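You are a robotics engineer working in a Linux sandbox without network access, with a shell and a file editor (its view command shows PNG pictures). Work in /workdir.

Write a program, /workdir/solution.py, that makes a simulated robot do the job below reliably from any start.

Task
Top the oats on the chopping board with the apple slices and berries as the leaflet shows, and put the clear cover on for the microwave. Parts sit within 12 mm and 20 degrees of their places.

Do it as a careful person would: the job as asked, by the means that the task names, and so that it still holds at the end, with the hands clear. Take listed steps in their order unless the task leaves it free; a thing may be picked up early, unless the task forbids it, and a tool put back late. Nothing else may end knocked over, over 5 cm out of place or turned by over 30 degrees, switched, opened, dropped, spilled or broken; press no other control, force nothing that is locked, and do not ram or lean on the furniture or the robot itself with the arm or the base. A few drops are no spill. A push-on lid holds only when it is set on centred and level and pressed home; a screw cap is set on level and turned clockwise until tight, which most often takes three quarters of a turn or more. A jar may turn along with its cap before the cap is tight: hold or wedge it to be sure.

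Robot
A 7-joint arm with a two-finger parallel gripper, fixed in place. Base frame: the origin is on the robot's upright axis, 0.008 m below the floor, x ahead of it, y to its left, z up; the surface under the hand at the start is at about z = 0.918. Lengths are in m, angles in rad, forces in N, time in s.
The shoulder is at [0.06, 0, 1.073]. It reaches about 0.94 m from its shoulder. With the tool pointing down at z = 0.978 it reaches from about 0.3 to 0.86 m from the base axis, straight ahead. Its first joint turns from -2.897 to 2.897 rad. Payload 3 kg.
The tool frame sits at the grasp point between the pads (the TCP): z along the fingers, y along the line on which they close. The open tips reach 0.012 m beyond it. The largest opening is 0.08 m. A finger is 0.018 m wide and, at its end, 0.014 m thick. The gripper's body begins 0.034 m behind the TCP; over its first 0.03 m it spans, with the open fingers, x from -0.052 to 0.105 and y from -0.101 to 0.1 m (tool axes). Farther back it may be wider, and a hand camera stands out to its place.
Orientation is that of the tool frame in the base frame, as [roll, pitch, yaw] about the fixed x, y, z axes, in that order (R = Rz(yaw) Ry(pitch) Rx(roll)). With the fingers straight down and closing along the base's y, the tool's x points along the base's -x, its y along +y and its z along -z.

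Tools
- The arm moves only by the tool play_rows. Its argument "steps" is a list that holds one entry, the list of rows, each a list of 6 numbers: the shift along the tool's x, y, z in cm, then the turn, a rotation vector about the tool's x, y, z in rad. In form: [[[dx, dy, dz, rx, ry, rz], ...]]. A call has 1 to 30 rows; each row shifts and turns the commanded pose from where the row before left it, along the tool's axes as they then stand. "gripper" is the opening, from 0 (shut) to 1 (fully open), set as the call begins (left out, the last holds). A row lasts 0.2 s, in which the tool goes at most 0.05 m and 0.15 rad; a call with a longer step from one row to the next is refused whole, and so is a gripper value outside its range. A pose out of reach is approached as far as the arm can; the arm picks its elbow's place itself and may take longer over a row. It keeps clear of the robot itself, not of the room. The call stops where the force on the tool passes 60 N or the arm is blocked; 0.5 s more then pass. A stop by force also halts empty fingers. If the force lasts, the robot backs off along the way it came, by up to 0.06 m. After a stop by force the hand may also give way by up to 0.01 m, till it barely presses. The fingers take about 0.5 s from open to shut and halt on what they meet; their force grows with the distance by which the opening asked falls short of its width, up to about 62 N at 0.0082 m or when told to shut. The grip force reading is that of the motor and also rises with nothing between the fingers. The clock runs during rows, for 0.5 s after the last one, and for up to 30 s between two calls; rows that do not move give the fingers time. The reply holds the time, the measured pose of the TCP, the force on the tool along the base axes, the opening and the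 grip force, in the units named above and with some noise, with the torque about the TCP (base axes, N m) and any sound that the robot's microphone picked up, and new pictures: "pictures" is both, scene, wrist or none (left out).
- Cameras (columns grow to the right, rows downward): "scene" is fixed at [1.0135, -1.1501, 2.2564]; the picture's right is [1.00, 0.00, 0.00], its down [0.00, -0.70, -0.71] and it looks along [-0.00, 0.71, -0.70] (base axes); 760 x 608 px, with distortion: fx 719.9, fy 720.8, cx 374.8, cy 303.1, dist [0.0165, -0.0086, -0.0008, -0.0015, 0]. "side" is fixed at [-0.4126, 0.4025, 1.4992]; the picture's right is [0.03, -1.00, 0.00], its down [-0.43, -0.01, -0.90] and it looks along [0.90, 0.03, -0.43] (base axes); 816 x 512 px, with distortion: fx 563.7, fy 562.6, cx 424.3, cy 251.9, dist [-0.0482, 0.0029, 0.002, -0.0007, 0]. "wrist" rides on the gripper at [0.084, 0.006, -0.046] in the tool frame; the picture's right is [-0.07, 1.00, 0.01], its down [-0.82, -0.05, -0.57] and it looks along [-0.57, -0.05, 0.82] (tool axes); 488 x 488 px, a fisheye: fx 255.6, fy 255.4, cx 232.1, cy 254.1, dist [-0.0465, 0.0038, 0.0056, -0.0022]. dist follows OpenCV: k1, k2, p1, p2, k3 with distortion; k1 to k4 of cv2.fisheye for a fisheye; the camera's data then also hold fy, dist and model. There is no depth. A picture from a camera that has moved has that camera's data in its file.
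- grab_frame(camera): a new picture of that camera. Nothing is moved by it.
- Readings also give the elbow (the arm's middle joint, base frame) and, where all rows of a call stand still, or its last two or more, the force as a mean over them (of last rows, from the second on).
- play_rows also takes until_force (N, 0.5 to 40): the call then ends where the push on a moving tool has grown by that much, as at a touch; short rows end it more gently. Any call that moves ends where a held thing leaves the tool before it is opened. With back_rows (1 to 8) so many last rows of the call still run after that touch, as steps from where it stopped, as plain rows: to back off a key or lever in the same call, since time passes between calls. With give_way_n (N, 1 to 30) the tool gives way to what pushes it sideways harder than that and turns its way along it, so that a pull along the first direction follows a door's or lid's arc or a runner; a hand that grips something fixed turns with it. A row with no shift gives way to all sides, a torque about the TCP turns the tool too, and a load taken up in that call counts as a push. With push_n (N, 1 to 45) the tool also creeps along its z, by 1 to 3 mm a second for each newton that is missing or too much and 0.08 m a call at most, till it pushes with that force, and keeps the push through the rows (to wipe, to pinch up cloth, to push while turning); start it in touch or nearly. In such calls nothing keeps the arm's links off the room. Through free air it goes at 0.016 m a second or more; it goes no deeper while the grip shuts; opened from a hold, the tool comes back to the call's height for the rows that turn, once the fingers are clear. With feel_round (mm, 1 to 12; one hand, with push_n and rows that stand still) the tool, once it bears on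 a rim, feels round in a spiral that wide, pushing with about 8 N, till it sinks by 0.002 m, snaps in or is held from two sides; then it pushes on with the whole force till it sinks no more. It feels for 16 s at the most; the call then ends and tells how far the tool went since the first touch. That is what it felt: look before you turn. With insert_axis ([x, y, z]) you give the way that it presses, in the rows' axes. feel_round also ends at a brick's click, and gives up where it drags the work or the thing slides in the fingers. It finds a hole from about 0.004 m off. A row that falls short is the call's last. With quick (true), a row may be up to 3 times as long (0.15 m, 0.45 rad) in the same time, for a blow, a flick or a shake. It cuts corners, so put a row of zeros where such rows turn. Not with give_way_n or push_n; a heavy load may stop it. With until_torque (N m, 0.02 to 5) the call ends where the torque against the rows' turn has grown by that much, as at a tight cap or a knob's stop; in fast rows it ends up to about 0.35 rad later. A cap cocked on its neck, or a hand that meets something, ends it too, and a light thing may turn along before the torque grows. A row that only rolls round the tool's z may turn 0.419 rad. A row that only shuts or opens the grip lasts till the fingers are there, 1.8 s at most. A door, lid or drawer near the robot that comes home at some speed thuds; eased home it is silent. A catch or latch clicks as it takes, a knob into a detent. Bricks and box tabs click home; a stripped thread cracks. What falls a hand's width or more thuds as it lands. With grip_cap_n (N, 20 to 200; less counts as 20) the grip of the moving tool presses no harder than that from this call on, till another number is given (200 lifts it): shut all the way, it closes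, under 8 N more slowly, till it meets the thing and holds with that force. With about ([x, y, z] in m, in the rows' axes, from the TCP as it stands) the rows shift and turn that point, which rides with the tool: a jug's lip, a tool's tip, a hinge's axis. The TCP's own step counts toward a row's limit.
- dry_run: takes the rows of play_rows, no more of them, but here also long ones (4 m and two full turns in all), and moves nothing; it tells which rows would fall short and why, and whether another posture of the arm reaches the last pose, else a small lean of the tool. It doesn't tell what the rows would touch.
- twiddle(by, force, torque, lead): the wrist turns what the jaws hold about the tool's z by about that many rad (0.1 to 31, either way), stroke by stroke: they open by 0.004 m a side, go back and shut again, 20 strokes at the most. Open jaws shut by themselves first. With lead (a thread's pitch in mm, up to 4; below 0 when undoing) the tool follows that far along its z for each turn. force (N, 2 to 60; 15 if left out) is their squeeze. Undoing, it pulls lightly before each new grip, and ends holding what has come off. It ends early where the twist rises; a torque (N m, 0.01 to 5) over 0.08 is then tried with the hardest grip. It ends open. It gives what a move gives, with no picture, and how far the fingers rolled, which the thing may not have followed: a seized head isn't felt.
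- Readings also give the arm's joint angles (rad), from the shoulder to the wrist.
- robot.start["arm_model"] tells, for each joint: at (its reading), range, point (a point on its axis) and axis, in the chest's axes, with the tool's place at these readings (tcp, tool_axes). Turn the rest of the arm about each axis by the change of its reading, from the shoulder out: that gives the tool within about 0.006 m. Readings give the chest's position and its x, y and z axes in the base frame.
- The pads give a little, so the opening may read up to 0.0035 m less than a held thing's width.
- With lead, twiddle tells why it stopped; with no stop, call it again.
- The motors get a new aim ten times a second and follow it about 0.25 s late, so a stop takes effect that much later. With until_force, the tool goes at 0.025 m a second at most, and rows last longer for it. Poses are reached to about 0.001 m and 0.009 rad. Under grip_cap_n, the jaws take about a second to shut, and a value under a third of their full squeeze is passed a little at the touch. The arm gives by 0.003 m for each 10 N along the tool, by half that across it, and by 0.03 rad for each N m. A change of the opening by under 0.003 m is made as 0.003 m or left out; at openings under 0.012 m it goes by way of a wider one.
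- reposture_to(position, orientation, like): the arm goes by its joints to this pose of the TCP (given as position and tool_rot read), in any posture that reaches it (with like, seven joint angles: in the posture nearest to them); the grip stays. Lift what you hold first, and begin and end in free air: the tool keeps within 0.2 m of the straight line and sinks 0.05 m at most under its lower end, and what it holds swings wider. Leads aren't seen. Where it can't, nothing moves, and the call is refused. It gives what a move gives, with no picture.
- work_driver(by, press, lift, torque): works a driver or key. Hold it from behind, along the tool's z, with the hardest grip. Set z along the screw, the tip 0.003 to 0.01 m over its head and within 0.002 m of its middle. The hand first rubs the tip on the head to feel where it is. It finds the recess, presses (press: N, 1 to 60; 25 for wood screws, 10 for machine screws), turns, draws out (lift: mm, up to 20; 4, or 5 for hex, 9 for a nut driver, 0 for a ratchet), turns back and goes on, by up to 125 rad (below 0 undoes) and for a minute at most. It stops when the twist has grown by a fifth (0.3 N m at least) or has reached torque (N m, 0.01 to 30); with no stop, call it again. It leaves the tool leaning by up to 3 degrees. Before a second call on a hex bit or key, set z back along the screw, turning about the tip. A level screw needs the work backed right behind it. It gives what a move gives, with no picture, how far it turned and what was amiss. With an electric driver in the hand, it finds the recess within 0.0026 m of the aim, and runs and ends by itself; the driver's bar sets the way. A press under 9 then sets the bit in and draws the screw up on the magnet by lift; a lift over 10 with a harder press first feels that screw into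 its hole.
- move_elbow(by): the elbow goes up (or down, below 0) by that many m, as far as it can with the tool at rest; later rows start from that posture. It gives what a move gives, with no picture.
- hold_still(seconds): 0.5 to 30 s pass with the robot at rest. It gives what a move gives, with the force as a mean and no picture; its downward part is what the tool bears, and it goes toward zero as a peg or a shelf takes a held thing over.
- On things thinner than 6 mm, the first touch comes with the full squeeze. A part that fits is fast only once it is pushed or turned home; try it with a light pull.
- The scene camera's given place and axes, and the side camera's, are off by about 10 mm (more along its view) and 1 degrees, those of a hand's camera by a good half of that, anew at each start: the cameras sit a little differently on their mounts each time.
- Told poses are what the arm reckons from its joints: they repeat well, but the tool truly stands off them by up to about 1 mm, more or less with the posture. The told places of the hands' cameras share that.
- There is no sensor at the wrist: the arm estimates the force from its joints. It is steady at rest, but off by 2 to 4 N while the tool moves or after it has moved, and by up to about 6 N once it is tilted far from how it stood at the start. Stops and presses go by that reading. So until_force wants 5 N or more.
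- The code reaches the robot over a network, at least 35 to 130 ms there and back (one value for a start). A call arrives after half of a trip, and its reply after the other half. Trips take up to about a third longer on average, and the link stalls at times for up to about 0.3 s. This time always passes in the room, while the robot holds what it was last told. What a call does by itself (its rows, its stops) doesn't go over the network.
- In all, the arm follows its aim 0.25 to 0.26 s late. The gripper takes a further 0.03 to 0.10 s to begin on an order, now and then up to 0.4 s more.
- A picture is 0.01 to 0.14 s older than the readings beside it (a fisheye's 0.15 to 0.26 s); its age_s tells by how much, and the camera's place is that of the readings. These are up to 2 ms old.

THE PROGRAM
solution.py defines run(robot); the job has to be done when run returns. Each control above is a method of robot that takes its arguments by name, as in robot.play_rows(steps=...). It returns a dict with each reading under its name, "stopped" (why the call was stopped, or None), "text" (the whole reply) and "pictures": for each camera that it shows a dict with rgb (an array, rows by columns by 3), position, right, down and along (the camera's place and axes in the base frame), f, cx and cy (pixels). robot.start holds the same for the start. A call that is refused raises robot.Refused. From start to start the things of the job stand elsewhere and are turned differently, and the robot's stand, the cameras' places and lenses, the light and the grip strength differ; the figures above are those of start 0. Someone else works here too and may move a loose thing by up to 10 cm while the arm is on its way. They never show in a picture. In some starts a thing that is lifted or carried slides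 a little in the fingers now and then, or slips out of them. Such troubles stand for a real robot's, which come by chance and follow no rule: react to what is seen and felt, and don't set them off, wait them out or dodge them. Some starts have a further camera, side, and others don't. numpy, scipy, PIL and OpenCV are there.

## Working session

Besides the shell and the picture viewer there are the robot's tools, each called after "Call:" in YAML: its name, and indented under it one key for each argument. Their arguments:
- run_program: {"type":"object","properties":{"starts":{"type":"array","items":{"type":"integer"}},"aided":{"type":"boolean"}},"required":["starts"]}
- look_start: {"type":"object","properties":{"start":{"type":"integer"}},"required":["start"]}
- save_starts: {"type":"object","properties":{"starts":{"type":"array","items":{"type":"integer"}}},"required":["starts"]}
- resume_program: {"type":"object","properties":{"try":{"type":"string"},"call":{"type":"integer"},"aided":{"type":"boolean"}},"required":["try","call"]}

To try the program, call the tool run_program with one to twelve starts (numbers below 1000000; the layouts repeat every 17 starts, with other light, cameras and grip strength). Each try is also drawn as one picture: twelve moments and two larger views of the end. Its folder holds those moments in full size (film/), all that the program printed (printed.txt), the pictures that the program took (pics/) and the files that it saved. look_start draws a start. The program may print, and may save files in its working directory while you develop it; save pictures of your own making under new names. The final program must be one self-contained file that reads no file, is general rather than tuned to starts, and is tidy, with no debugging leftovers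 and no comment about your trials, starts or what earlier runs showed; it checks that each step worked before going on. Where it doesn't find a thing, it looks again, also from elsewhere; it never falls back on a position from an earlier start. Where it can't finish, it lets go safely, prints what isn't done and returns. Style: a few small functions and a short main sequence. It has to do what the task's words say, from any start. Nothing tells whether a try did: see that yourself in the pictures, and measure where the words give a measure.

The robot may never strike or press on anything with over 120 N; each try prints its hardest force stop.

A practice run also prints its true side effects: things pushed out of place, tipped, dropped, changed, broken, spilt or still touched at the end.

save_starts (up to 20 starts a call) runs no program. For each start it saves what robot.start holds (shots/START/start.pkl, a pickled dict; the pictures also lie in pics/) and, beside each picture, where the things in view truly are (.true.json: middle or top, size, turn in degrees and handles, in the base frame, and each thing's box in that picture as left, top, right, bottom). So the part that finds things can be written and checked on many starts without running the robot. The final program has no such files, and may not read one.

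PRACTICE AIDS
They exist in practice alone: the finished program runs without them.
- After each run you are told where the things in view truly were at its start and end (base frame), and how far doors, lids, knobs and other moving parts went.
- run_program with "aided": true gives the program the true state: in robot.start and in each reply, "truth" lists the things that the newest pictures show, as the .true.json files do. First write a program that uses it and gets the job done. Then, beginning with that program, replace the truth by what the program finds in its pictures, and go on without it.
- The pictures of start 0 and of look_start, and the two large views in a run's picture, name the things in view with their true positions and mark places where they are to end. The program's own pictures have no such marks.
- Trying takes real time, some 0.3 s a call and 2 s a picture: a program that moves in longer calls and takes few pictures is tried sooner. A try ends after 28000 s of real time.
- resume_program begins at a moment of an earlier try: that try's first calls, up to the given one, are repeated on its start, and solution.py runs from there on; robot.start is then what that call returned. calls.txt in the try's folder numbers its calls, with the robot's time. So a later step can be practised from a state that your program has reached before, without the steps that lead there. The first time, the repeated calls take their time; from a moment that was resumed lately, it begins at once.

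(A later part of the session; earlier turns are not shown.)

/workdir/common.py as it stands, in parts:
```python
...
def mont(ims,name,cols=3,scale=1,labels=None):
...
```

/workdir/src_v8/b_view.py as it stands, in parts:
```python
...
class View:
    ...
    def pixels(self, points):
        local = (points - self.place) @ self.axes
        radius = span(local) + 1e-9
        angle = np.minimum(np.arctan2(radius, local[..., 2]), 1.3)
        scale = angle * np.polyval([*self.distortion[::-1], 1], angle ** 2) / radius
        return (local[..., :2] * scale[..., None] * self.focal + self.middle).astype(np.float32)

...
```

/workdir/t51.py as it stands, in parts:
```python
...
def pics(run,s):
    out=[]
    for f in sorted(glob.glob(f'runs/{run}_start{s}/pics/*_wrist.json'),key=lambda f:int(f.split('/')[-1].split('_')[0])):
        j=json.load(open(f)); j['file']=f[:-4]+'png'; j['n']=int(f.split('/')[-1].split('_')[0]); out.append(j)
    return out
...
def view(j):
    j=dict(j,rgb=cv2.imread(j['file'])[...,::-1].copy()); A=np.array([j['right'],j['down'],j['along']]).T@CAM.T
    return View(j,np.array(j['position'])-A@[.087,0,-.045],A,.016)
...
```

Call:
run_program:
  starts: [4001,4002,4003,4004,4005,4006,4007,4008,4009,4010,4011,4012]

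```text
start 4001: the program ran to its end; ended at 723 s after 487 calls; force stops 0; side effects: none; picture: runs/057_start4001/film.png
truly, at the start (base frame, m): oat bowl middle [0.489, 0.421, 0.956], turned -37.0 degrees; apple slice middle [0.61, 0.264, 0.931], turned 77.0 degrees; blackberry middle [0.547, 0.195, 0.921], turned -76.0 degrees; apple slice middle [0.686, 0.426, 0.918], turned -65.0 degrees; blackberry middle [0.378, 0.363, 0.921], turned 115.0 degrees; apple slice middle [0.533, 0.528, 0.931], turned -67.0 degrees; blackberry middle [0.335, 0.399, 0.921], turned -137.0 degrees; raspberry middle [0.749, 0.326, 0.92], turned 30.0 degrees; microwave cover middle [0.36, 0.541, 0.956], turned -35.0 degrees
truly, at the end (base frame, m): oat bowl middle [0.526, 0.381, 0.956], turned -37.0 degrees; apple slice middle [0.551, 0.413, 0.984], turned 53.0 degrees; blackberry middle [0.51, 0.419, 0.987], turned -24.0 degrees; apple slice middle [0.485, 0.386, 0.984], turned 172.0 degrees; blackberry middle [0.568, 0.376, 0.987], turned 62.0 degrees; apple slice middle [0.542, 0.344, 0.984], turned -69.0 degrees; blackberry middle [0.499, 0.345, 0.987], turned -128.0 degrees; raspberry middle [0.528, 0.379, 0.986], turned 148.0 degrees; microwave cover middle [0.526, 0.378, 1.014], turned -38.0 degrees; chopping board middle [0.474, 0.446, 0.916], turned -43.0 degrees; leaflet middle [0.515, 0.738, 1.035], turned -43.0 degrees; apple middle [0.207, 0.616, 0.942], turned -123.0 degrees; spoon middle [0.741, 0.541, 0.918], turned -86.0 degrees
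The oats are topped and covered.

start 4002: the program ran to its end; ended at 667 s after 418 calls; force stops 0; side effects: none; picture: runs/057_start4002/film.png
truly, at the start (base frame, m): oat bowl middle [0.548, 0.356, 0.954], turned -33.0 degrees; apple slice middle [0.688, 0.332, 0.928], turned -17.0 degrees; blackberry middle [0.697, 0.148, 0.917], turned -123.0 degrees; apple slice middle [0.822, 0.304, 0.915], turned -38.0 degrees; blackberry middle [0.799, 0.248, 0.917], turned -121.0 degrees; apple slice middle [0.658, 0.411, 0.928], turned 126.0 degrees; blackberry middle [0.611, 0.232, 0.931], turned 142.0 degrees; raspberry middle [0.622, 0.269, 0.93], turned 117.0 degrees; microwave cover middle [0.431, 0.503, 0.953], turned -20.0 degrees; chopping board middle [0.546, 0.382, 0.913], turned -46.0 degrees
truly, at the end (base frame, m): oat bowl middle [0.548, 0.356, 0.954], turned -33.0 degrees; apple slice middle [0.571, 0.391, 0.981], turned 57.0 degrees; blackberry middle [0.524, 0.32, 0.984], turned -157.0 degrees; apple slice middle [0.506, 0.358, 0.981], turned -2.0 degrees; blackberry middle [0.591, 0.354, 0.984], turned -124.0 degrees; apple slice middle [0.566, 0.32, 0.981], turned -62.0 degrees; blackberry middle [0.527, 0.396, 0.984], turned 139.0 degrees; raspberry middle [0.551, 0.361, 0.983], turned 46.0 degrees; microwave cover middle [0.548, 0.359, 1.011], turned -53.0 degrees; chopping board middle [0.546, 0.382, 0.913], turned -46.0 degrees; apple middle [0.277, 0.552, 0.939], turned -161.0 degrees; leaflet middle [0.616, 0.683, 1.031], turned -41.0 degrees
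truly, parts that move: kitchen scale tare button slides from 0 (shut) to 2 (open) mm: -0 at the start, -0 to -0 on the way, -0 at the end
The oats are topped and covered.

start 4003: the program ran to its end; ended at 719 s after 431 calls; force stops 0; side effects: none; picture: runs/057_start4003/film.png
truly, at the start (base frame, m): oat bowl middle [0.45, 0.432, 0.959], turned -45.0 degrees; apple slice middle [0.433, 0.28, 0.928], turned -136.0 degrees; blackberry middle [0.659, 0.378, 0.937], turned -74.0 degrees; apple slice middle [0.582, 0.222, 0.934], turned -35.0 degrees; blackberry middle [0.581, 0.357, 0.937], turned 72.0 degrees; apple slice middle [0.589, 0.469, 0.934], turned 155.0 degrees; blackberry middle [0.386, 0.347, 0.937], turned 109.0 degrees; raspberry middle [0.644, 0.315, 0.936], turned -123.0 degrees; microwave cover middle [0.311, 0.542, 0.959], turned -137.0 degrees
truly, at the end (base frame, m): oat bowl middle [0.45, 0.432, 0.959], turned -45.0 degrees; apple slice middle [0.413, 0.441, 0.987], turned 165.0 degrees; blackberry middle [0.419, 0.401, 0.99], turned -102.0 degrees; apple slice middle [0.478, 0.458, 0.987], turned 44.0 degrees; blackberry middle [0.439, 0.473, 0.99], turned 57.0 degrees; apple slice middle [0.46, 0.392, 0.987], turned -75.0 degrees; blackberry middle [0.492, 0.421, 0.99], turned -146.0 degrees; raspberry middle [0.453, 0.434, 0.989], turned -145.0 degrees; microwave cover middle [0.449, 0.431, 1.017], turned -153.0 degrees; chopping board middle [0.45, 0.443, 0.918], turned -40.0 degrees; apple middle [0.167, 0.613, 0.944], turned -150.0 degrees; leaflet middle [0.509, 0.735, 1.049], turned -40.0 degrees
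Looking again: the apple slice was not gripped.
The oats are topped and covered.

start 4004: the program ran to its end; ended at 693 s after 426 calls; force stops 0; side effects: none; picture: runs/057_start4004/film.png
truly, at the start (base frame, m): oat bowl middle [0.493, 0.544, 0.966], turned -47.0 degrees; apple slice middle [0.45, 0.425, 0.94], turned -20.0 degrees; blackberry middle [0.62, 0.502, 0.943], turned 130.0 degrees; apple slice middle [0.654, 0.545, 0.94], turned -47.0 degrees; blackberry middle [0.427, 0.657, 0.943], turned -31.0 degrees; apple slice middle [0.497, 0.363, 0.94], turned -69.0 degrees; blackberry middle [0.586, 0.487, 0.943], turned -34.0 degrees; raspberry middle [0.586, 0.579, 0.943], turned 167.0 degrees; microwave cover middle [0.285, 0.615, 0.965], turned -46.0 degrees; apple middle [0.187, 0.731, 0.95], turned -71.0 degrees; chopping board middle [0.462, 0.556, 0.925], turned -42.0 degrees
truly, at the end (base frame, m): oat bowl middle [0.437, 0.519, 0.966], turned -47.0 degrees; apple slice middle [0.447, 0.479, 0.993], turned -77.0 degrees; blackberry middle [0.428, 0.561, 0.996], turned -172.0 degrees; apple slice middle [0.398, 0.532, 0.993], turned 162.0 degrees; blackberry middle [0.479, 0.506, 0.996], turned -108.0 degrees; apple slice middle [0.468, 0.545, 0.993], turned 41.0 degrees; blackberry middle [0.405, 0.489, 0.996], turned 52.0 degrees; raspberry middle [0.435, 0.521, 0.996], turned -83.0 degrees; microwave cover middle [0.436, 0.522, 1.023], turned -67.0 degrees; chopping board middle [0.462, 0.556, 0.925], turned -42.0 degrees; apple middle [0.187, 0.731, 0.95], turned -71.0 degrees; leaflet middle [0.539, 0.856, 1.056], turned -42.0 degrees
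truly, parts that move: kitchen scale tare button slides from 0 (shut) to 2 (open) mm: -0 at the start, -0 to -0 on the way, -0 at the end
The oats are topped and covered.

start 4005: the program ran to its end; ended at 597 s after 377 calls; force stops 0; side effects: none; picture: runs/057_start4005/film.png
truly, at the start (base frame, m): oat bowl middle [0.585, 0.38, 0.965], turned -41.0 degrees; apple slice middle [0.613, 0.218, 0.939], turned -55.0 degrees; blackberry middle [0.646, 0.132, 0.929], turned 126.0 degrees; apple slice middle [0.706, 0.325, 0.939], turned 129.0 degrees; blackberry middle [0.669, 0.498, 0.929], turned -95.0 degrees; apple slice middle [0.782, 0.334, 0.939], turned 144.0 degrees; blackberry middle [0.854, 0.284, 0.929], turned -75.0 degrees; raspberry middle [0.657, 0.217, 0.942], turned -164.0 degrees; microwave cover middle [0.46, 0.521, 0.964], turned 53.0 degrees
truly, at the end (base frame, m): oat bowl middle [0.544, 0.342, 0.965], turned -40.0 degrees; apple slice middle [0.569, 0.372, 0.992], turned 50.0 degrees; blackberry middle [0.528, 0.381, 0.996], turned 176.0 degrees; apple slice middle [0.503, 0.347, 0.992], turned 169.0 degrees; blackberry middle [0.587, 0.334, 0.996], turned -136.0 degrees; apple slice middle [0.558, 0.302, 0.992], turned -70.0 degrees; blackberry middle [0.516, 0.309, 0.996], turned 155.0 degrees; raspberry middle [0.547, 0.345, 0.995], turned 148.0 degrees; microwave cover middle [0.545, 0.344, 1.023], turned 42.0 degrees; chopping board middle [0.585, 0.394, 0.925], turned -49.0 degrees; apple middle [0.33, 0.604, 0.951], turned -158.0 degrees; leaflet middle [0.687, 0.674, 1.051], turned -49.0 degrees
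truly, parts that move: kitchen scale tare button slides from 0 (shut) to 2 (open) mm: -0 at the start, -0 to -0 on the way, -0 at the end
The oats are topped and covered.

start 4006: the program ran to its end; ended at 680 s after 411 calls; force stops 0; side effects: none; picture: runs/057_start4006/film.png
truly, at the start (base frame, m): oat bowl middle [0.556, 0.438, 0.966], turned -34.0 degrees; apple slice middle [0.631, 0.541, 0.94], turned -6.0 degrees; blackberry middle [0.708, 0.4, 0.943], turned 70.0 degrees; apple slice middle [0.756, 0.442, 0.94], turned 136.0 degrees; blackberry middle [0.486, 0.321, 0.928], turned -24.0 degrees; apple slice middle [0.429, 0.419, 0.94], turned -29.0 degrees; blackberry middle [0.588, 0.283, 0.943], turned 29.0 degrees; raspberry middle [0.704, 0.271, 0.943], turned 86.0 degrees; microwave cover middle [0.444, 0.581, 0.965], turned -85.0 degrees; apple middle [0.278, 0.637, 0.95], turned -155.0 degrees; pot holder middle [0.19, 0.789, 0.921], its own corners [[0.046, 0.797, 0.921], [0.164, 0.651, 0.92], [0.326, 0.781, 0.921], [0.208, 0.927, 0.921]], 100% lying open
truly, at the end (base frame, m): oat bowl middle [0.503, 0.428, 0.966], turned -34.0 degrees; apple slice middle [0.52, 0.391, 0.993], turned -64.0 degrees; blackberry middle [0.478, 0.391, 0.996], turned 51.0 degrees; apple slice middle [0.525, 0.463, 0.993], turned 55.0 degrees; blackberry middle [0.546, 0.426, 0.996], turned 77.0 degrees; apple slice middle [0.462, 0.431, 0.993], turned 176.0 degrees; blackberry middle [0.482, 0.467, 0.996], turned 71.0 degrees; raspberry middle [0.503, 0.425, 0.996], turned 120.0 degrees; microwave cover middle [0.502, 0.429, 1.023], turned -94.0 degrees; chopping board middle [0.568, 0.454, 0.925], turned -44.0 degrees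; apple middle [0.278, 0.637, 0.95], turned -155.0 degrees; leaflet middle [0.642, 0.741, 1.048], turned -44.0 degrees
truly, parts that move: kitchen scale tare button slides from 0 (shut) to 2 (open) mm: -0 at the start, -0 to -0 on the way, -0 at the end
The oats are topped and covered.

start 4007: the program ran to its end; ended at 616 s after 387 calls; force stops 0; side effects: none; picture: runs/057_start4007/film.png
truly, at the start (base frame, m): oat bowl middle [0.55, 0.551, 0.949], turned -143.0 degrees; apple slice middle [0.653, 0.304, 0.909], turned 62.0 degrees; blackberry middle [0.525, 0.366, 0.926], turned -100.0 degrees; apple slice middle [0.685, 0.38, 0.923], turned 109.0 degrees; blackberry middle [0.573, 0.342, 0.926], turned 20.0 degrees; apple slice middle [0.476, 0.462, 0.923], turned -119.0 degrees; blackberry middle [0.51, 0.413, 0.926], turned -55.0 degrees; raspberry middle [0.701, 0.493, 0.926], turned 44.0 degrees; microwave cover middle [0.381, 0.586, 0.948], turned -81.0 degrees; apple middle [0.217, 0.692, 0.933], turned -109.0 degrees
truly, at the end (base frame, m): oat bowl middle [0.55, 0.551, 0.949], turned -143.0 degrees; apple slice middle [0.566, 0.587, 0.976], turned 67.0 degrees; blackberry middle [0.523, 0.584, 0.979], turned -63.0 degrees; apple slice middle [0.577, 0.516, 0.976], turned -54.0 degrees; blackberry middle [0.595, 0.557, 0.979], turned -49.0 degrees; apple slice middle [0.509, 0.546, 0.976], turned -173.0 degrees; blackberry middle [0.534, 0.51, 0.979], turned -62.0 degrees; raspberry middle [0.544, 0.551, 0.979], turned 29.0 degrees; microwave cover middle [0.551, 0.547, 1.006], turned -104.0 degrees; chopping board middle [0.512, 0.53, 0.908], turned -41.0 degrees; leaflet middle [0.571, 0.82,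 1.034], turned -41.0 degrees; apple middle [0.217, 0.692, 0.933], turned -109.0 degrees
The oats are topped and covered.

start 4008: the program ran to its end; ended at 814 s after 465 calls; force stops 0; side effects: none; picture: runs/057_start4008/film.png
truly, at the start (base frame, m): oat bowl middle [0.406, 0.267, 0.938], turned 40.0 degrees; apple slice middle [0.548, 0.451, 0.925], turned 51.0 degrees; blackberry middle [0.586, 0.257, 0.929], turned -6.0 degrees; apple slice middle [0.612, 0.521, 0.925], turned -71.0 degrees; blackberry middle [0.682, 0.249, 0.929], turned -136.0 degrees; apple slice middle [0.771, 0.275, 0.925], turned 50.0 degrees; blackberry middle [0.636, 0.186, 0.929], turned -150.0 degrees; raspberry middle [0.618, 0.399, 0.928], turned 2.0 degrees; microwave cover middle [0.372, 0.506, 0.95], turned 20.0 degrees; chopping board middle [0.546, 0.421, 0.911], turned -52.0 degrees
truly, at the end (base frame, m): oat bowl middle [0.406, 0.267, 0.938], turned 40.0 degrees; apple slice middle [0.446, 0.273, 0.965], turned 10.0 degrees; blackberry middle [0.362, 0.261, 0.968], turned -42.0 degrees; apple slice middle [0.379, 0.299, 0.965], turned 130.0 degrees; blackberry middle [0.42, 0.31, 0.968], turned -126.0 degrees; apple slice middle [0.391, 0.229, 0.965], turned -110.0 degrees; blackberry middle [0.434, 0.234, 0.968], turned -93.0 degrees; raspberry middle [0.404, 0.262, 0.967], turned -10.0 degrees; microwave cover middle [0.406, 0.267, 0.995], turned 0.0 degrees; chopping board middle [0.546, 0.421, 0.911], turned -52.0 degrees; apple middle [0.287, 0.636, 0.937], turned -139.0 degrees
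truly, parts that move: kitchen scale tare button slides from 0 (shut) to 2 (open) mm: -0 at the start, -0 to -0 on the way, -0 at the end
Looking again: the blackberry was not gripped.
The oats are topped and covered.

start 4009: the program ran to its end; ended at 843 s after 553 calls; force stops 0; side effects: none; picture: runs/057_start4009/film.png
truly, at the start (base frame, m): oat bowl middle [0.474, 0.44, 0.947], turned -32.0 degrees; apple slice middle [0.289, 0.42, 0.909], turned 116.0 degrees; blackberry middle [0.563, 0.56, 0.911], turned -100.0 degrees; apple slice middle [0.626, 0.475, 0.908], turned -35.0 degrees; blackberry middle [0.663, 0.341, 0.911], turned -77.0 degrees; apple slice middle [0.485, 0.26, 0.908], turned 33.0 degrees; blackberry middle [0.468, 0.614, 0.911], turned 60.0 degrees; raspberry middle [0.434, 0.637, 0.911], turned -11.0 degrees; microwave cover middle [0.321, 0.58, 0.946], turned 180.0 degrees; apple middle [0.155, 0.628, 0.933], turned -55.0 degrees; chopping board middle [0.436, 0.474, 0.907], turned -40.0 degrees
truly, at the end (base frame, m): oat bowl middle [0.524, 0.366, 0.947], turned -32.0 degrees; apple slice middle [0.545, 0.4, 0.974], turned 59.0 degrees; blackberry middle [0.501, 0.329, 0.977], turned -87.0 degrees; apple slice middle [0.543, 0.331, 0.974], turned -62.0 degrees; blackberry middle [0.502, 0.403, 0.978], turned -124.0 degrees; apple slice middle [0.483, 0.367, 0.974], turned 178.0 degrees; blackberry middle [0.567, 0.365, 0.978], turned 13.0 degrees; raspberry middle [0.52, 0.367, 0.977], turned 114.0 degrees; microwave cover middle [0.524, 0.367, 1.005], turned 179.0 degrees; chopping board middle [0.436, 0.474, 0.907], turned -40.0 degrees; leaflet middle [0.489, 0.767, 1.037], turned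 -40.0 degrees; spoon middle [0.722, 0.582, 0.908], turned -115.0 degrees; quarter-cup measure middle [0.788, 0.375, 0.912], turned 25.0 degrees; apple middle [0.155, 0.628, 0.933], turned -55.0 degrees
truly, parts that move: kitchen scale tare button slides from 0 (shut) to 2 (open) mm: -0 at the start, -0 to -0 on the way, -0 at the end
The oats are topped and covered.

start 4010: the program ran to its end; ended at 552 s after 338 calls; force stops 0; side effects: none; picture: runs/057_start4010/film.png
truly, at the start (base frame, m): oat bowl middle [0.494, 0.453, 0.96], turned -39.0 degrees; apple slice middle [0.382, 0.396, 0.929], turned 26.0 degrees; blackberry middle [0.632, 0.423, 0.937], turned -135.0 degrees; apple slice middle [0.619, 0.256, 0.934], turned -121.0 degrees; blackberry middle [0.541, 0.243, 0.922], turned 4.0 degrees; apple slice middle [0.584, 0.302, 0.934], turned 92.0 degrees; blackberry middle [0.702, 0.381, 0.937], turned -7.0 degrees; raspberry middle [0.654, 0.533, 0.922], turned -103.0 degrees; microwave cover middle [0.335, 0.588, 0.959], turned 2.0 degrees
truly, at the end (base frame, m): oat bowl middle [0.494, 0.453, 0.96], turned -39.0 degrees; apple slice middle [0.508, 0.415, 0.987], turned -69.0 degrees; blackberry middle [0.478, 0.493, 0.99], turned 172.0 degrees; apple slice middle [0.521, 0.484, 0.987], turned 51.0 degrees; blackberry middle [0.538, 0.445, 0.99], turned 99.0 degrees; apple slice middle [0.453, 0.458, 0.987], turned 171.0 degrees; blackberry middle [0.466, 0.418, 0.99], turned -31.0 degrees; raspberry middle [0.497, 0.455, 0.989], turned -135.0 degrees; microwave cover middle [0.494, 0.454, 1.017], turned -7.0 degrees; chopping board middle [0.491, 0.474, 0.919], turned -39.0 degrees; apple middle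 [0.202, 0.639, 0.944], turned -129.0 degrees; leaflet middle [0.517, 0.758, 1.044], turned -36.0 degrees
truly, parts that move: kitchen scale tare button slides from 0 (shut) to 2 (open) mm: -0 at the start, -0 to -0 on the way, -0 at the end
The oats are topped and covered.

start 4011: the program ran to its end; ended at 1178 s after 696 calls; force stops 0; side effects: none; picture: runs/057_start4011/film.png
truly, at the start (base frame, m): oat bowl middle [0.493, 0.244, 0.949], turned -154.0 degrees; apple slice middle [0.417, 0.363, 0.928], turned 38.0 degrees; blackberry middle [0.596, 0.458, 0.932], turned -81.0 degrees; apple slice middle [0.597, 0.52, 0.914], turned 94.0 degrees; blackberry middle [0.526, 0.44, 0.932], turned 28.0 degrees; apple slice middle [0.757, 0.333, 0.915], turned -138.0 degrees; blackberry middle [0.532, 0.592, 0.917], turned 122.0 degrees; raspberry middle [0.62, 0.401, 0.931], turned -82.0 degrees; microwave cover middle [0.358, 0.496, 0.953], turned -83.0 degrees; chopping board middle [0.479, 0.46, 0.913], turned -48.0 degrees; apple middle [0.203, 0.657, 0.939], turned -164.0 degrees
truly, at the end (base frame, m): oat bowl middle [0.571, 0.258, 0.954], turned -145.0 degrees; apple slice middle [0.593, 0.224, 0.981], turned -56.0 degrees; blackberry middle [0.546, 0.293, 0.985], turned -17.0 degrees; apple slice middle [0.531, 0.255, 0.981], turned -175.0 degrees; blackberry middle [0.614, 0.262, 0.985], turned -26.0 degrees; apple slice middle [0.588, 0.295, 0.981], turned -116.0 degrees; blackberry middle [0.551, 0.218, 0.985], turned 141.0 degrees; raspberry middle [0.572, 0.256, 0.984], turned -172.0 degrees; microwave cover middle [0.57, 0.256, 1.012], turned -107.0 degrees; chopping board middle [0.482, 0.461,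 0.913], turned -47.0 degrees; quarter-cup measure middle [0.828, 0.286, 0.917], turned 6.0 degrees; spoon middle [0.747, 0.517, 0.914], turned -142.0 degrees; small plastic cup middle [0.819, 0.208, 0.924], turned -136.0 degrees
truly, parts that move: kitchen scale tare button slides from 0 (shut) to 2 (open) mm: -0 at the start, -0 to -0 on the way, -0 at the end
Looking again: the apple slice was not gripped.
Looking again: the apple slice was not lifted.
Looking again: no blackberry was found.
The oats are topped and covered.

start 4012: the program ran to its end; ended at 639 s after 398 calls; force stops 0; side effects: none; picture: runs/057_start4012/film.png
truly, at the start (base frame, m): oat bowl middle [0.487, 0.49, 0.967], turned -59.0 degrees; apple slice middle [0.482, 0.647, 0.941], turned 151.0 degrees; blackberry middle [0.537, 0.284, 0.944], turned 176.0 degrees; apple slice middle [0.37, 0.444, 0.941], turned -168.0 degrees; blackberry middle [0.581, 0.562, 0.944], turned -32.0 degrees; apple slice middle [0.532, 0.359, 0.941], turned -96.0 degrees; blackberry middle [0.485, 0.264, 0.929], turned 156.0 degrees; raspberry middle [0.6, 0.413, 0.944], turned -128.0 degrees; microwave cover middle [0.228, 0.563, 0.966], turned 60.0 degrees; chopping board middle [0.415, 0.545, 0.926], turned -40.0 degrees
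truly, at the end (base frame, m): oat bowl middle [0.46, 0.481, 0.967], turned -60.0 degrees; apple slice middle [0.425, 0.5, 0.994], turned 150.0 degrees; blackberry middle [0.461, 0.524, 0.997], turned -168.0 degrees; apple slice middle [0.46, 0.44, 0.994], turned -90.0 degrees; blackberry middle [0.499, 0.46, 0.997], turned -91.0 degrees; apple slice middle [0.496, 0.5, 0.994], turned 30.0 degrees; blackberry middle [0.423, 0.457, 0.997], turned 113.0 degrees; raspberry middle [0.463, 0.481, 0.997], turned -46.0 degrees; microwave cover middle [0.46, 0.481, 1.024], turned 31.0 degrees; chopping board middle [0.413, 0.544, 0.926], turned -40.0 degrees; leaflet middle [0.469, 0.837, 1.049], turned -40.0 degrees; apple middle [0.12, 0.707, 0.951], turned -65.0 degrees; spoon middle [0.699, 0.659, 0.926], turned -151.0 degrees
truly, parts that move: kitchen scale tare button slides from 0 (shut) to 2 (open) mm: -0 at the start, -0 to -0 on the way, -0 at the end
The oats are topped and covered.
```

```bash
cd /workdir; ls runs/057_start4011 | head; cat runs/057_start4011/printed.txt | cut -c1-300; cat > judge.py <<'EOF'
import numpy as np
R={
4001:"526 381 956 -37|551 413 984 53,485 386 984 172,542 344 984 -69|528 379 986|510 419 987,568 376 987,499 345 987|526 378 1014",
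4002:"548 356 954 -33|571 391 981 57,506 358 981 -2,566 320 981 -62|551 361 983|524 320 984,591 354 984,527 396 984|548 359 1011",
4003:"450 432 959 -45|413 441 987 165,478 458 987 44,460 392 987 -75|453 434 989|419 401 990,439 473 990,492 421 990|449 431 1017",
4004:"437 519 966 -47|447 479 993 -77,398 532 993 162,468 545 993 41|435 521 996|428 561 996,479 506 996,405 489 996|436 522 1023",
4005:"544 342 965 -40|569 372 992 50,503 347 992 169,558 302 992 -70|547 345 995|528 381 996,587 334 996,516 309 996|545 344 1023",
4006:"503 428 966 -34|520 391 993 -64,525 463 993 55,462 431 993 176|503 425 996|478 391 996,546 426 996,482 467 996|502 429 1023",
4007:"550 551 949 -143|566 587 976 67,577 516 976 -54,509 546 976 -173|544 551 979|523 584 979,595 557 979,534 510 979|551 547 1006",
4008:"406 267 938 40|446 273 965 10,379 299 965 130,391 229 965 -110|404 262 967|362 261 968,420 310 968,434 234 968|406 267 995",
4009:"524 366 947 -32|545 400 974 59,543 331 974 -62,483 367 974 178|520 367 977|501 329 977,502 403 978,567 365 978|524 367 1005",
4010:"494 453 960 -39|508 415 987 -69,521 484 987 51,453 458 987 171|497 455 989|478 493 990,538 445 990,466 418 990|494 454 1017",
4011:"571 258 954 -145|593 224 981 -56,531 255 981 -175,588 295 981 -116|572 256 984|546 293 985,614 262 985,551 218 985|570 256 1012",
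4012:"460 481 967 -60|425 500 994 150,460 440 994 -90,496 500 994 30|463 481 997|461 524 997,499 460 997,423 457 997|460 481 1024"}
for s,t in R.items():
    B,S,Ra,Bl,C=[np.array([[float(x) for x in q.split()] for q in p.split(',')]) for p in t.split('|')]; b=B[0]
    def off(p,r,angs):
        e=[(np.hypot(*(p[:2]-b[:2]-r*np.array([np.cos(np.radians(b[3]+a)),np.sin(np.radians(b[3]+a))]))),a) for a in angs]; return min(e)
    so=[off(p,39,(90,210,330)) for p in S]; bo=[off(p,44,(30,150,270)) for p in Bl]
    print(s,'slices mm',[round(e,1) for e,_ in so],'deg',[int((p[3]-b[3]-a+180)%360-180) for p,(_,a) in zip(S,so)],'rasp',round(off(Ra[0],0,[0])[0],1),'black',[round(e,1) for e,_ in bo],'cover',round(off(C[0],0,[0])[0],1),C[0][2]-b[2],len({a for _,a in so+bo}))
EOF
python3 judge.py | sed 's/np.float64//g'
```

```text
calls.txt
film
film.png
pics
printed.txt
solution.py
Looking again: the apple slice was not gripped.
Looking again: the apple slice was not lifted.
Looking again: no blackberry was found.
The oats are topped and covered.
4001 slices mm [(1.8), (2.3), (1.3)] deg [0, -1, -2] rasp 2.8 black [(2.8), (1.7), (1.0)] cover 3.0 58.0 6
4002 slices mm [(2.9), (3.1), (1.3)] deg [0, -179, 1] rasp 5.8 black [(0.9), (1.0), (1.3)] cover 3.0 57.0 6
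4003 slices mm [(1.3), (1.6), (2.3)] deg [0, -1, 0] rasp 3.6 black [(0.2), (1.6), (0.6)] cover 1.4 58.0 6
4004 slices mm [(2.3), (2.3), (2.5)] deg [0, -1, -2] rasp 2.8 black [(1.3), (0.2), (0.2)] cover 3.2 57.0 6
4005 slices mm [(0.1), (3.1), (3.4)] deg [0, -1, 0] rasp 4.2 black [(2.5), (0.5), (0.8)] cover 2.2 58.0 6
4006 slices mm [(1.9), (2.7), (2.1)] deg [0, -1, 0] rasp 3.0 black [(0.7), (1.4), (1.8)] cover 1.4 57.0 6
4007 slices mm [(0.8), (5.2), (2.3)] deg [0, -1, 0] rasp 6.0 black [(2.2), (1.5), (1.3)] cover 4.1 57.0 6
4008 slices mm [(1.8), (2.9), (2.1)] deg [0, 0, 0] rasp 5.4 black [(1.8), (2.0), (0.8)] cover 0.0 57.0 6
4009 slices mm [(1.0), (0.9), (2.1)] deg [1, 0, 0] rasp 4.1 black [(0.4), (2.3), (1.1)] cover 1.0 58.0 6
4010 slices mm [(1.6), (2.6), (2.7)] deg [0, 0, 0] rasp 3.6 black [(1.1), (1.2), (0.9)] cover 1.0 57.0 6
4011 slices mm [(2.1), (1.2), (1.7)] deg [-1, 0, 179] rasp 2.2 black [(1.1), (0.8), (1.4)] cover 2.2 58.0 6
4012 slices mm [(1.3), (2.0), (2.3)] deg [0, 0, 0] rasp 3.0 black [(1.4), (1.3), (2.3)] cover 0.0 57.0 6
```

View /workdir/runs/057_start4008/film.png

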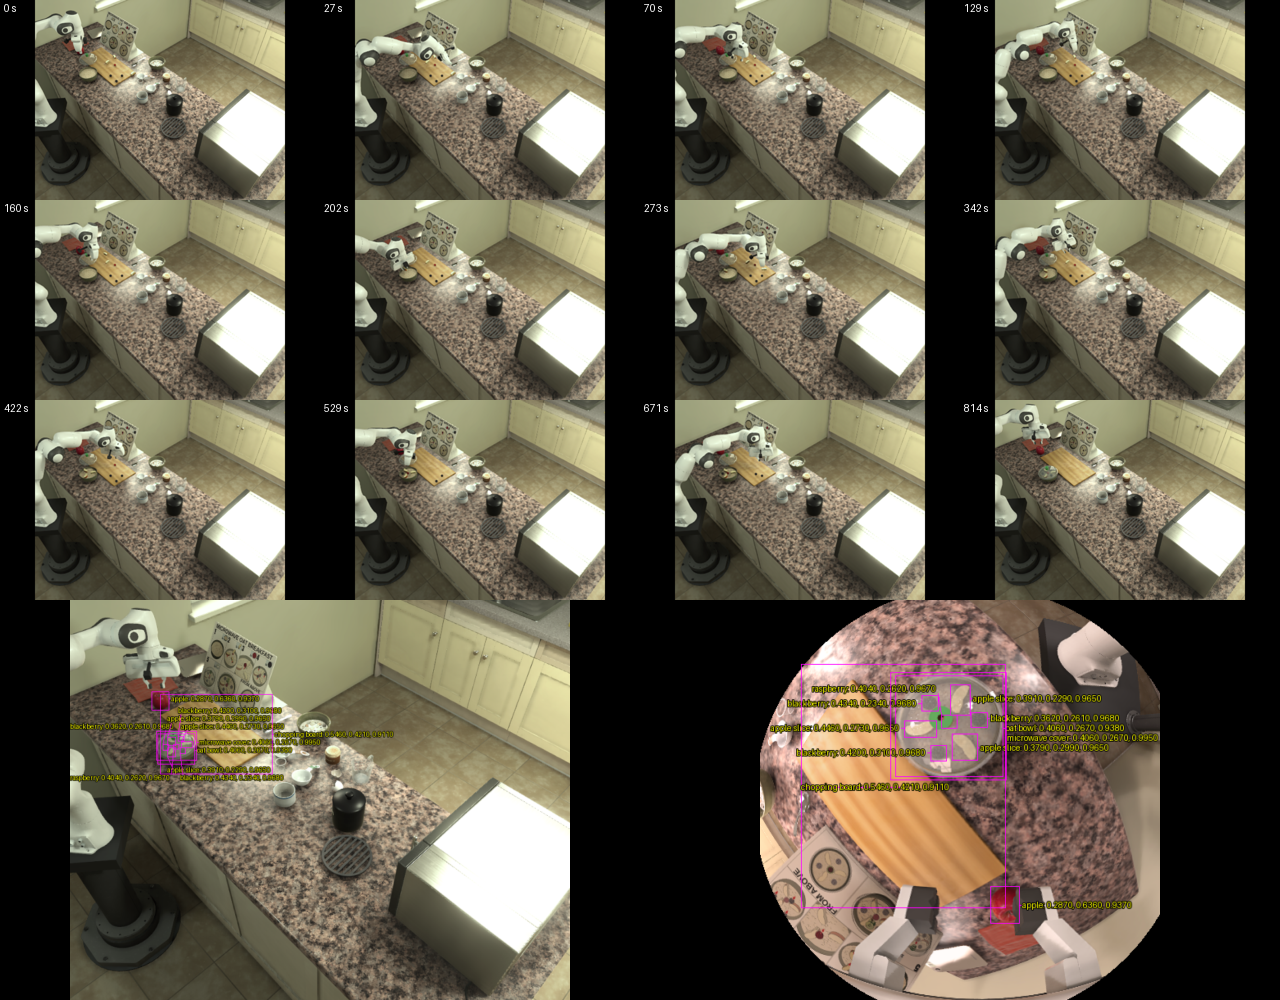

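View /workdir/runs/057_start4011/film.png

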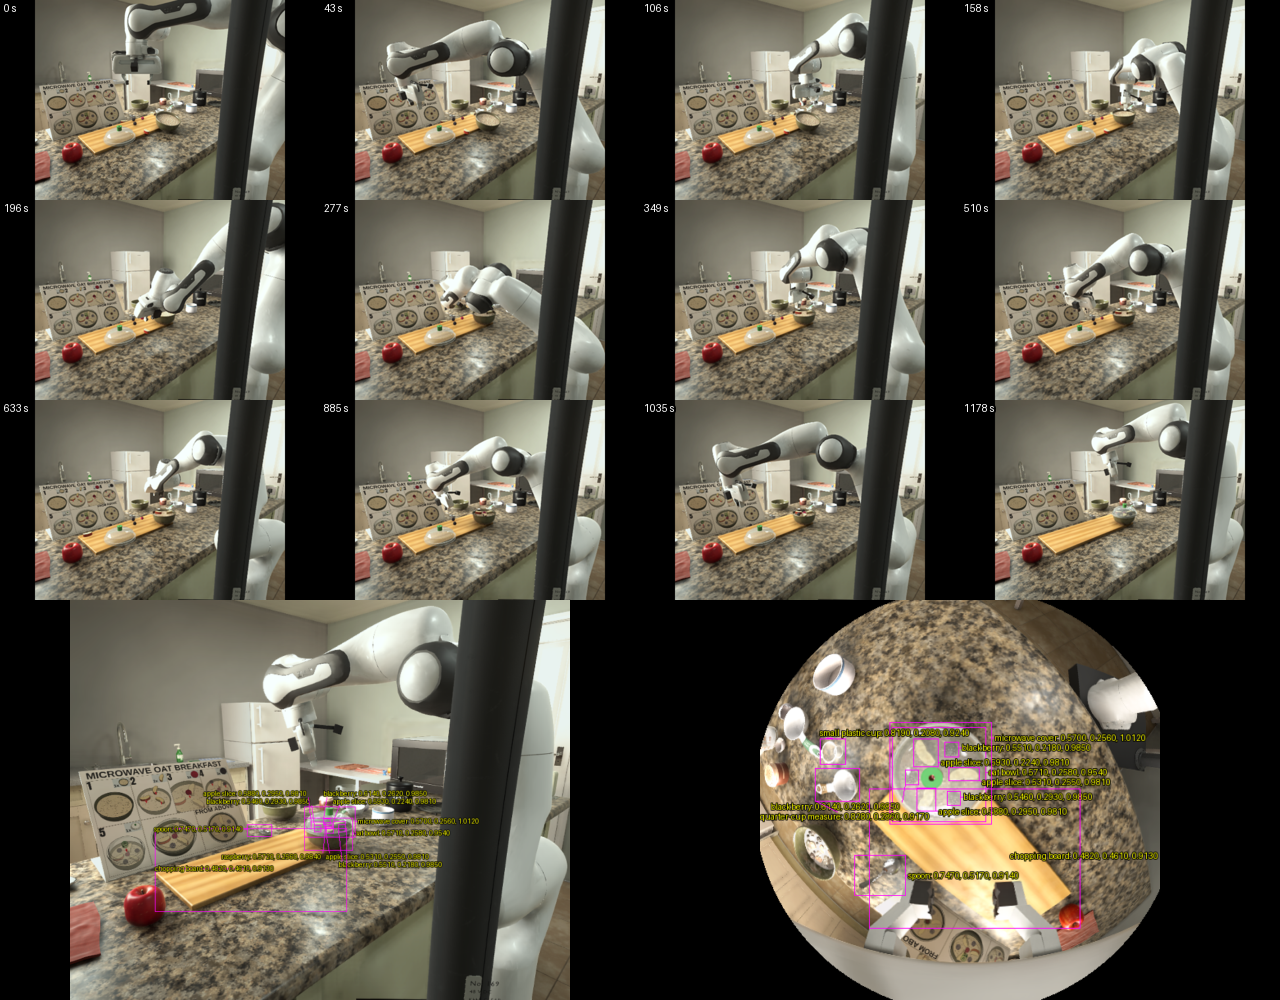

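```bash
cd /workdir && export OMP_NUM_THREADS=1 OPENBLAS_NUM_THREADS=1; cat t51.py; ls runs/057_start4002/pics | tail -4; ls runs/057_start4011/pics | tail -4
```

```text
"""views from a try's pics folder (works for unaided runs): t51.py RUN START "[x,y,z]" crops the nearest views"""
from lib import *
import json
def pics(run,s):
    out=[]
    for f in sorted(glob.glob(f'runs/{run}_start{s}/pics/*_wrist.json'),key=lambda f:int(f.split('/')[-1].split('_')[0])):
        j=json.load(open(f)); j['file']=f[:-4]+'png'; j['n']=int(f.split('/')[-1].split('_')[0]); out.append(j)
    return out
CAM=Rotation.from_matrix(np.array([[-.07,1,.01],[-.82,-.05,-.57],[-.57,-.05,.82]]).T).as_matrix()
def view(j):
    j=dict(j,rgb=cv2.imread(j['file'])[...,::-1].copy()); A=np.array([j['right'],j['down'],j['along']]).T@CAM.T
    return View(j,np.array(j['position'])-A@[.087,0,-.045],A,.016)
def crops(J,p,h=45,cols=8):
    ims=[]
    for j in J:
        v=view(j); c=np.clip(v.pixels(p).astype(int),-100,588)+200; ims.append(np.pad(v.rgb,((200,200),(200,200),(0,0)))[c[1]-h:c[1]+h,c[0]-h:c[0]+h])
    mont(ims,'crop',cols,1300/cols/(2*h),[j['n'] for j in J])
if __name__=='__main__':
    p=np.array(eval(sys.argv[3])); J=[j for j in pics(*sys.argv[1:3]) if np.linalg.norm(j['position']-p)<.215]
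    print([j['n'] for j in J]); crops(J[-32:],p,60)
456_wrist.json
456_wrist.png
458_wrist.json
458_wrist.png
744_wrist.json
744_wrist.png
746_wrist.json
746_wrist.png
```

```bash
cd /workdir && export OMP_NUM_THREADS=1 OPENBLAS_NUM_THREADS=1; cat > t60.py <<'EOF'
from t51 import *
ims=[];lab=[]
for s,p in ((4002,[.548,.356,.975]),(4011,[.571,.258,.975])):
    p=np.array(p); J=pics('057',s)[-11:]
    for j in [J[i] for i in (0,1,2,10)]:
        v=view(j); h=125; c=np.clip(v.pixels(p).astype(int),-60,548)+200; ims.append(np.pad(v.rgb,((200,200),(200,200),(0,0)))[c[1]-h:c[1]+h,c[0]-h:c[0]+h]); lab.append(f"{s} {j['n']}")
mont(ims,'crop',4,1.3,lab)
EOF
python3 t60.py
```

```text
(no output)
```

View /workdir/v/crop.png

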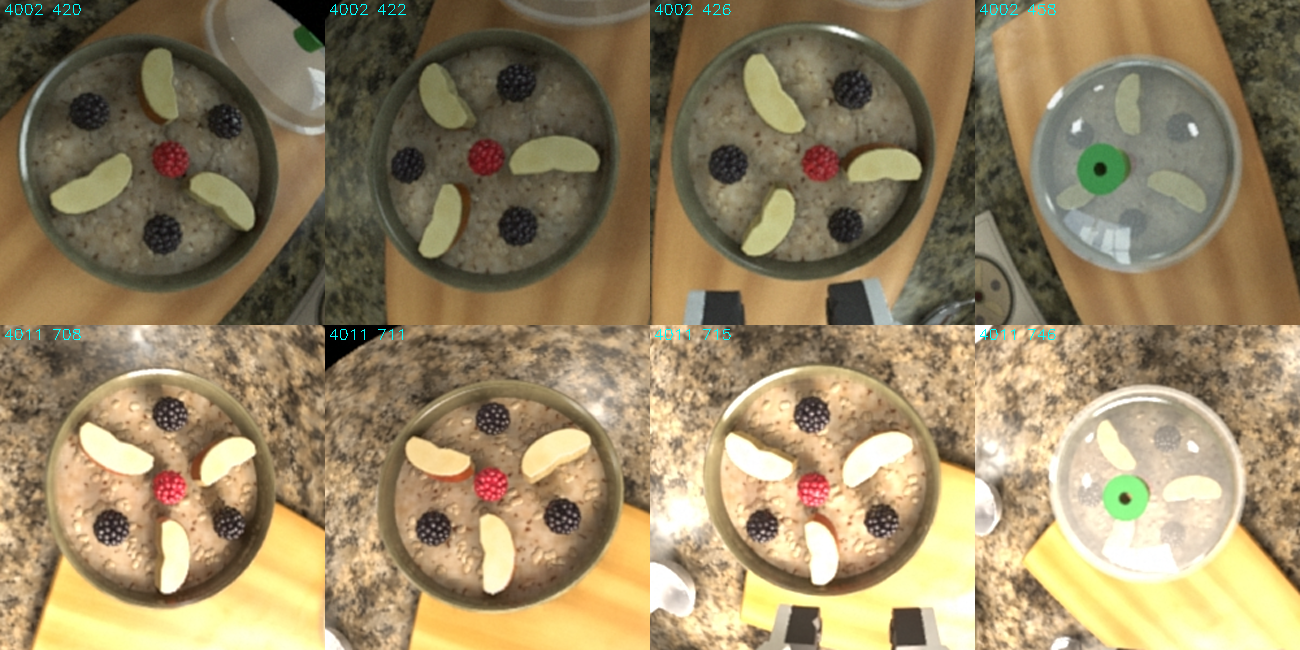

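```bash
cd /workdir && cat src/b_view.py src/c_board.py
```

```text
# ---------------------------------------------------------------- pictures

# The log of the light behind each pixel value; the camera squeezes its highlights.
LOG_LIGHT = np.log([8 + value + max(value - 180, 0) ** 2 / 60 for value in range(256)], dtype=np.float32)


class View:
    """A picture of the fisheye wrist camera, as log colours; NaN up to hand_end on the tool's z."""

    mount_error = np.zeros(6)  # shift and turn in the camera's axes, see calibrate()

    def __init__(self, picture, tcp, tool, hand_end):
        self.told_axes = Rotation.from_matrix(
            np.column_stack([picture["right"], picture["down"], picture["along"]])).as_matrix()
        self.told_place = np.array(picture["position"])
        self.focal = np.array([picture["f"], picture["fy"]])
        self.middle = np.array([picture["cx"], picture["cy"]])
        self.distortion = np.array(picture["dist"], float)
        self.rgb = picture["rgb"]
        pixels = np.indices(self.rgb.shape[:2])[::-1].reshape(2, -1).T
        rays = self.rays(pixels) @ self.told_axes.T @ tool
        lens = (self.told_place - tcp) @ tool
        on_hand = -rays[:, 0] * (hand_end - lens[2]) > rays[:, 2] * (lens[0] - 0.012)
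        unseen = on_hand | (span(pixels - self.middle) > 0.484 * len(self.rgb))
        self.image = LOG_LIGHT[self.rgb]
        self.image[unseen.reshape(self.rgb.shape[:2])] = np.nan

    @property
    def axes(self):
        return self.told_axes @ turn(self.mount_error[3:])

    @property
    def place(self):
        return self.told_place + self.told_axes @ self.mount_error[:3]

    def rays(self, pixels):
        """Unit rays through these pixels, in the camera's axes."""
        flat = (np.reshape(pixels, (-1, 1, 2)) - self.middle) / self.focal
        flat = cv2.fisheye.undistortPoints(np.ascontiguousarray(flat), np.eye(3), self.distortion)
        rays = np.c_[flat[:, 0], np.ones(len(flat))]
        return rays / np.linalg.norm(rays, axis=1, keepdims=True)

    def pixels(self, points):
        local = (points - self.place) @ self.axes
        radius = span(local) + 1e-9
        angle = np.minimum(np.arctan2(radius, local[..., 2]), 1.3)
        scale = angle * np.polyval([*self.distortion[::-1], 1], angle ** 2) / radius
        return (local[..., :2] * scale[..., None] * self.focal + self.middle).astype(np.float32)

    def colours(self, points):
        """The log colours seen at a two-dimensional array of points of the room."""
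        return cv2.remap(self.image, self.pixels(points), None, cv2.INTER_LINEAR, borderValue=(np.nan,) * 3)

    def without(self, points):
        """This view, less the part that a body with these corners hides."""
        view = copy.copy(self)
        hull = cv2.convexHull(self.pixels(points).astype(np.int32))
        view.image = cv2.fillConvexPoly(self.image.copy(), hull, (np.nan,) * 3)
        return view


def matched_rays(views):
    """Rows of (view, other view, ray, other ray) for the features that two views share."""
    sift = cv2.SIFT_create(1500, contrastThreshold=0.02)
    features = {}
    for index, view in enumerate(views):
        keys, codes = sift.detectAndCompute(cv2.cvtColor(view.rgb, cv2.COLOR_RGB2GRAY), None)
        if len(keys) > 1:
            features[index] = view.rays([key.pt for key in keys]), codes
    return np.array([[i, j, *features[i][0][best.queryIdx], *features[j][0][best.trainIdx]]
                     for i, j in itertools.combinations(features, 2)
                     for best, second in cv2.BFMatcher().knnMatch(features[i][1], features[j][1], 2)
                     if best.distance < 0.7 * second.distance])


def triangulate(views, matches, mount_error):
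    """Where matched rays meet, the angle by which they miss, and whether they cross well."""
    told = np.array([view.told_axes for view in views])
    axes = told @ turn(mount_error[3:])
    places = np.array([view.told_place for view in views]) + told @ mount_error[:3]
    i, j = matches[:, :2].astype(int).T
    first = np.einsum("nab,nb->na", axes[i], matches[:, 2:5])
    second = np.einsum("nab,nb->na", axes[j], matches[:, 5:8])
    normal, base = np.cross(first, second), places[j] - places[i]
    sine = np.linalg.norm(normal, axis=1) + 1e-9
    far_i = (np.cross(base, second) * normal).sum(1) / sine ** 2
    far_j = (np.cross(base, first) * normal).sum(1) / sine ** 2
    points = (places[i] + first * far_i[:, None] + places[j] + second * far_j[:, None]) / 2
    miss = (base * normal).sum(1) / sine / np.hypot(far_i, far_j)
    near = np.minimum(far_i, far_j)
    return points, miss, (near > 0.06) & (near < 0.8) & (sine > 0.1)


def calibrate(views):
    """Find how the camera truly sits on the hand; returns the feature points of the room."""
    matches, error = matched_rays(views), np.zeros(6)
    stiffness = np.repeat([0.3, 0.15], 3)
    for tolerance in (0.04, 0.008, 0.004):
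        _, miss, sound = triangulate(views, matches, error)
        kept = matches[sound & (abs(miss) < tolerance)]
        error = least_squares(lambda e: np.r_[triangulate(views, kept, e)[1], e * stiffness],
                              error, loss="soft_l1", f_scale=tolerance / 4).x
    View.mount_error = error
    return triangulate(views, kept, error)[0]


def blur(image, sigma):
    """Gaussian blur that passes over NaN."""
    known = np.isfinite(image)
    total = cv2.GaussianBlur(np.where(known, image, 0).astype(np.float32), (0, 0), sigma)
    return total / cv2.GaussianBlur(known.astype(np.float32), (0, 0), sigma)


# ---------------------------------------------------------------- board

BOARD_HALF = np.array([0.25, 0.12])
BOARD_THICKNESS = 0.014


def woodiness(colours):
    """High for bright tan; not for red."""
    return np.minimum(colours @ [1.5, 0.5, -1.5], colours @ [-3, 5, -1.5] + 2)


def board_edges(boards, margin):
    """Points round boards given as rows of (x, y, z, yaw, half length, half width)."""
    along = np.linspace(-0.95, 0.95, 30)
    ones = np.ones_like(along)
    yaw = boards[:, 3:4]
    x = np.r_[along, along, ones, -ones] * (boards[:, 4:5] + margin)
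    y = np.r_[ones, -ones, along, along] * (boards[:, 5:6] + margin)
    return boards[:, None, :3] + x[..., None] * direction(yaw) + y[..., None] * direction(yaw + np.pi / 2)


def fit_board(views, board, margins):
    def score(boards):
        inner, outer = board_edges(boards, -margin), board_edges(boards, margin)
        steps = np.array([woodiness(view.colours(inner)) - woodiness(view.colours(outer)) for view in views])
        contrast = np.nan_to_num(np.nanmean(np.tanh(steps / 0.5), 0)).mean(1)
        return contrast - 5 * np.maximum(abs(boards[:, 4:] / BOARD_HALF - 1) - 0.12, 0).sum(1)

    for margin in margins:
        board, quality = maximise(score, board, margin * np.array([1, 1, 0, 4, 1, 1]))
    return board, quality


def spot_board(views, counter_z=NOMINAL_COUNTER):
    """The best wood-coloured rectangle on the counter, and how clearly it stands out."""
    cell, guesses = 0.008, []
    size = 2 * (BOARD_HALF / cell).astype(int) + 1
    for yaw in np.arange(0, np.pi, 0.1):
        grid = level_grid((counter_z + BOARD_THICKNESS) * UP, yaw, 1.2, 1.2, cell)
        wood = np.nanmean([woodiness(view.colours(grid)) for view in views], 0)
        wood = np.nan_to_num(np.clip(wood - np.nanmedian(wood), 0, 0.8))
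        contrast = cv2.blur(wood, size) - cv2.blur(wood, size + 12)
        guesses.append((contrast.max(), [*grid.reshape(-1, 3)[contrast.argmax()], yaw, *BOARD_HALF]))
    guess = max(guesses)[1]
    starts = guess + np.linspace(-0.12, 0.12, 7)[:, None] * np.r_[direction(guess[3]), 0, 0, 0]
    return max((fit_board(views, start, (0.025, 0.01)) for start in starts), key=lambda found: found[1])
```

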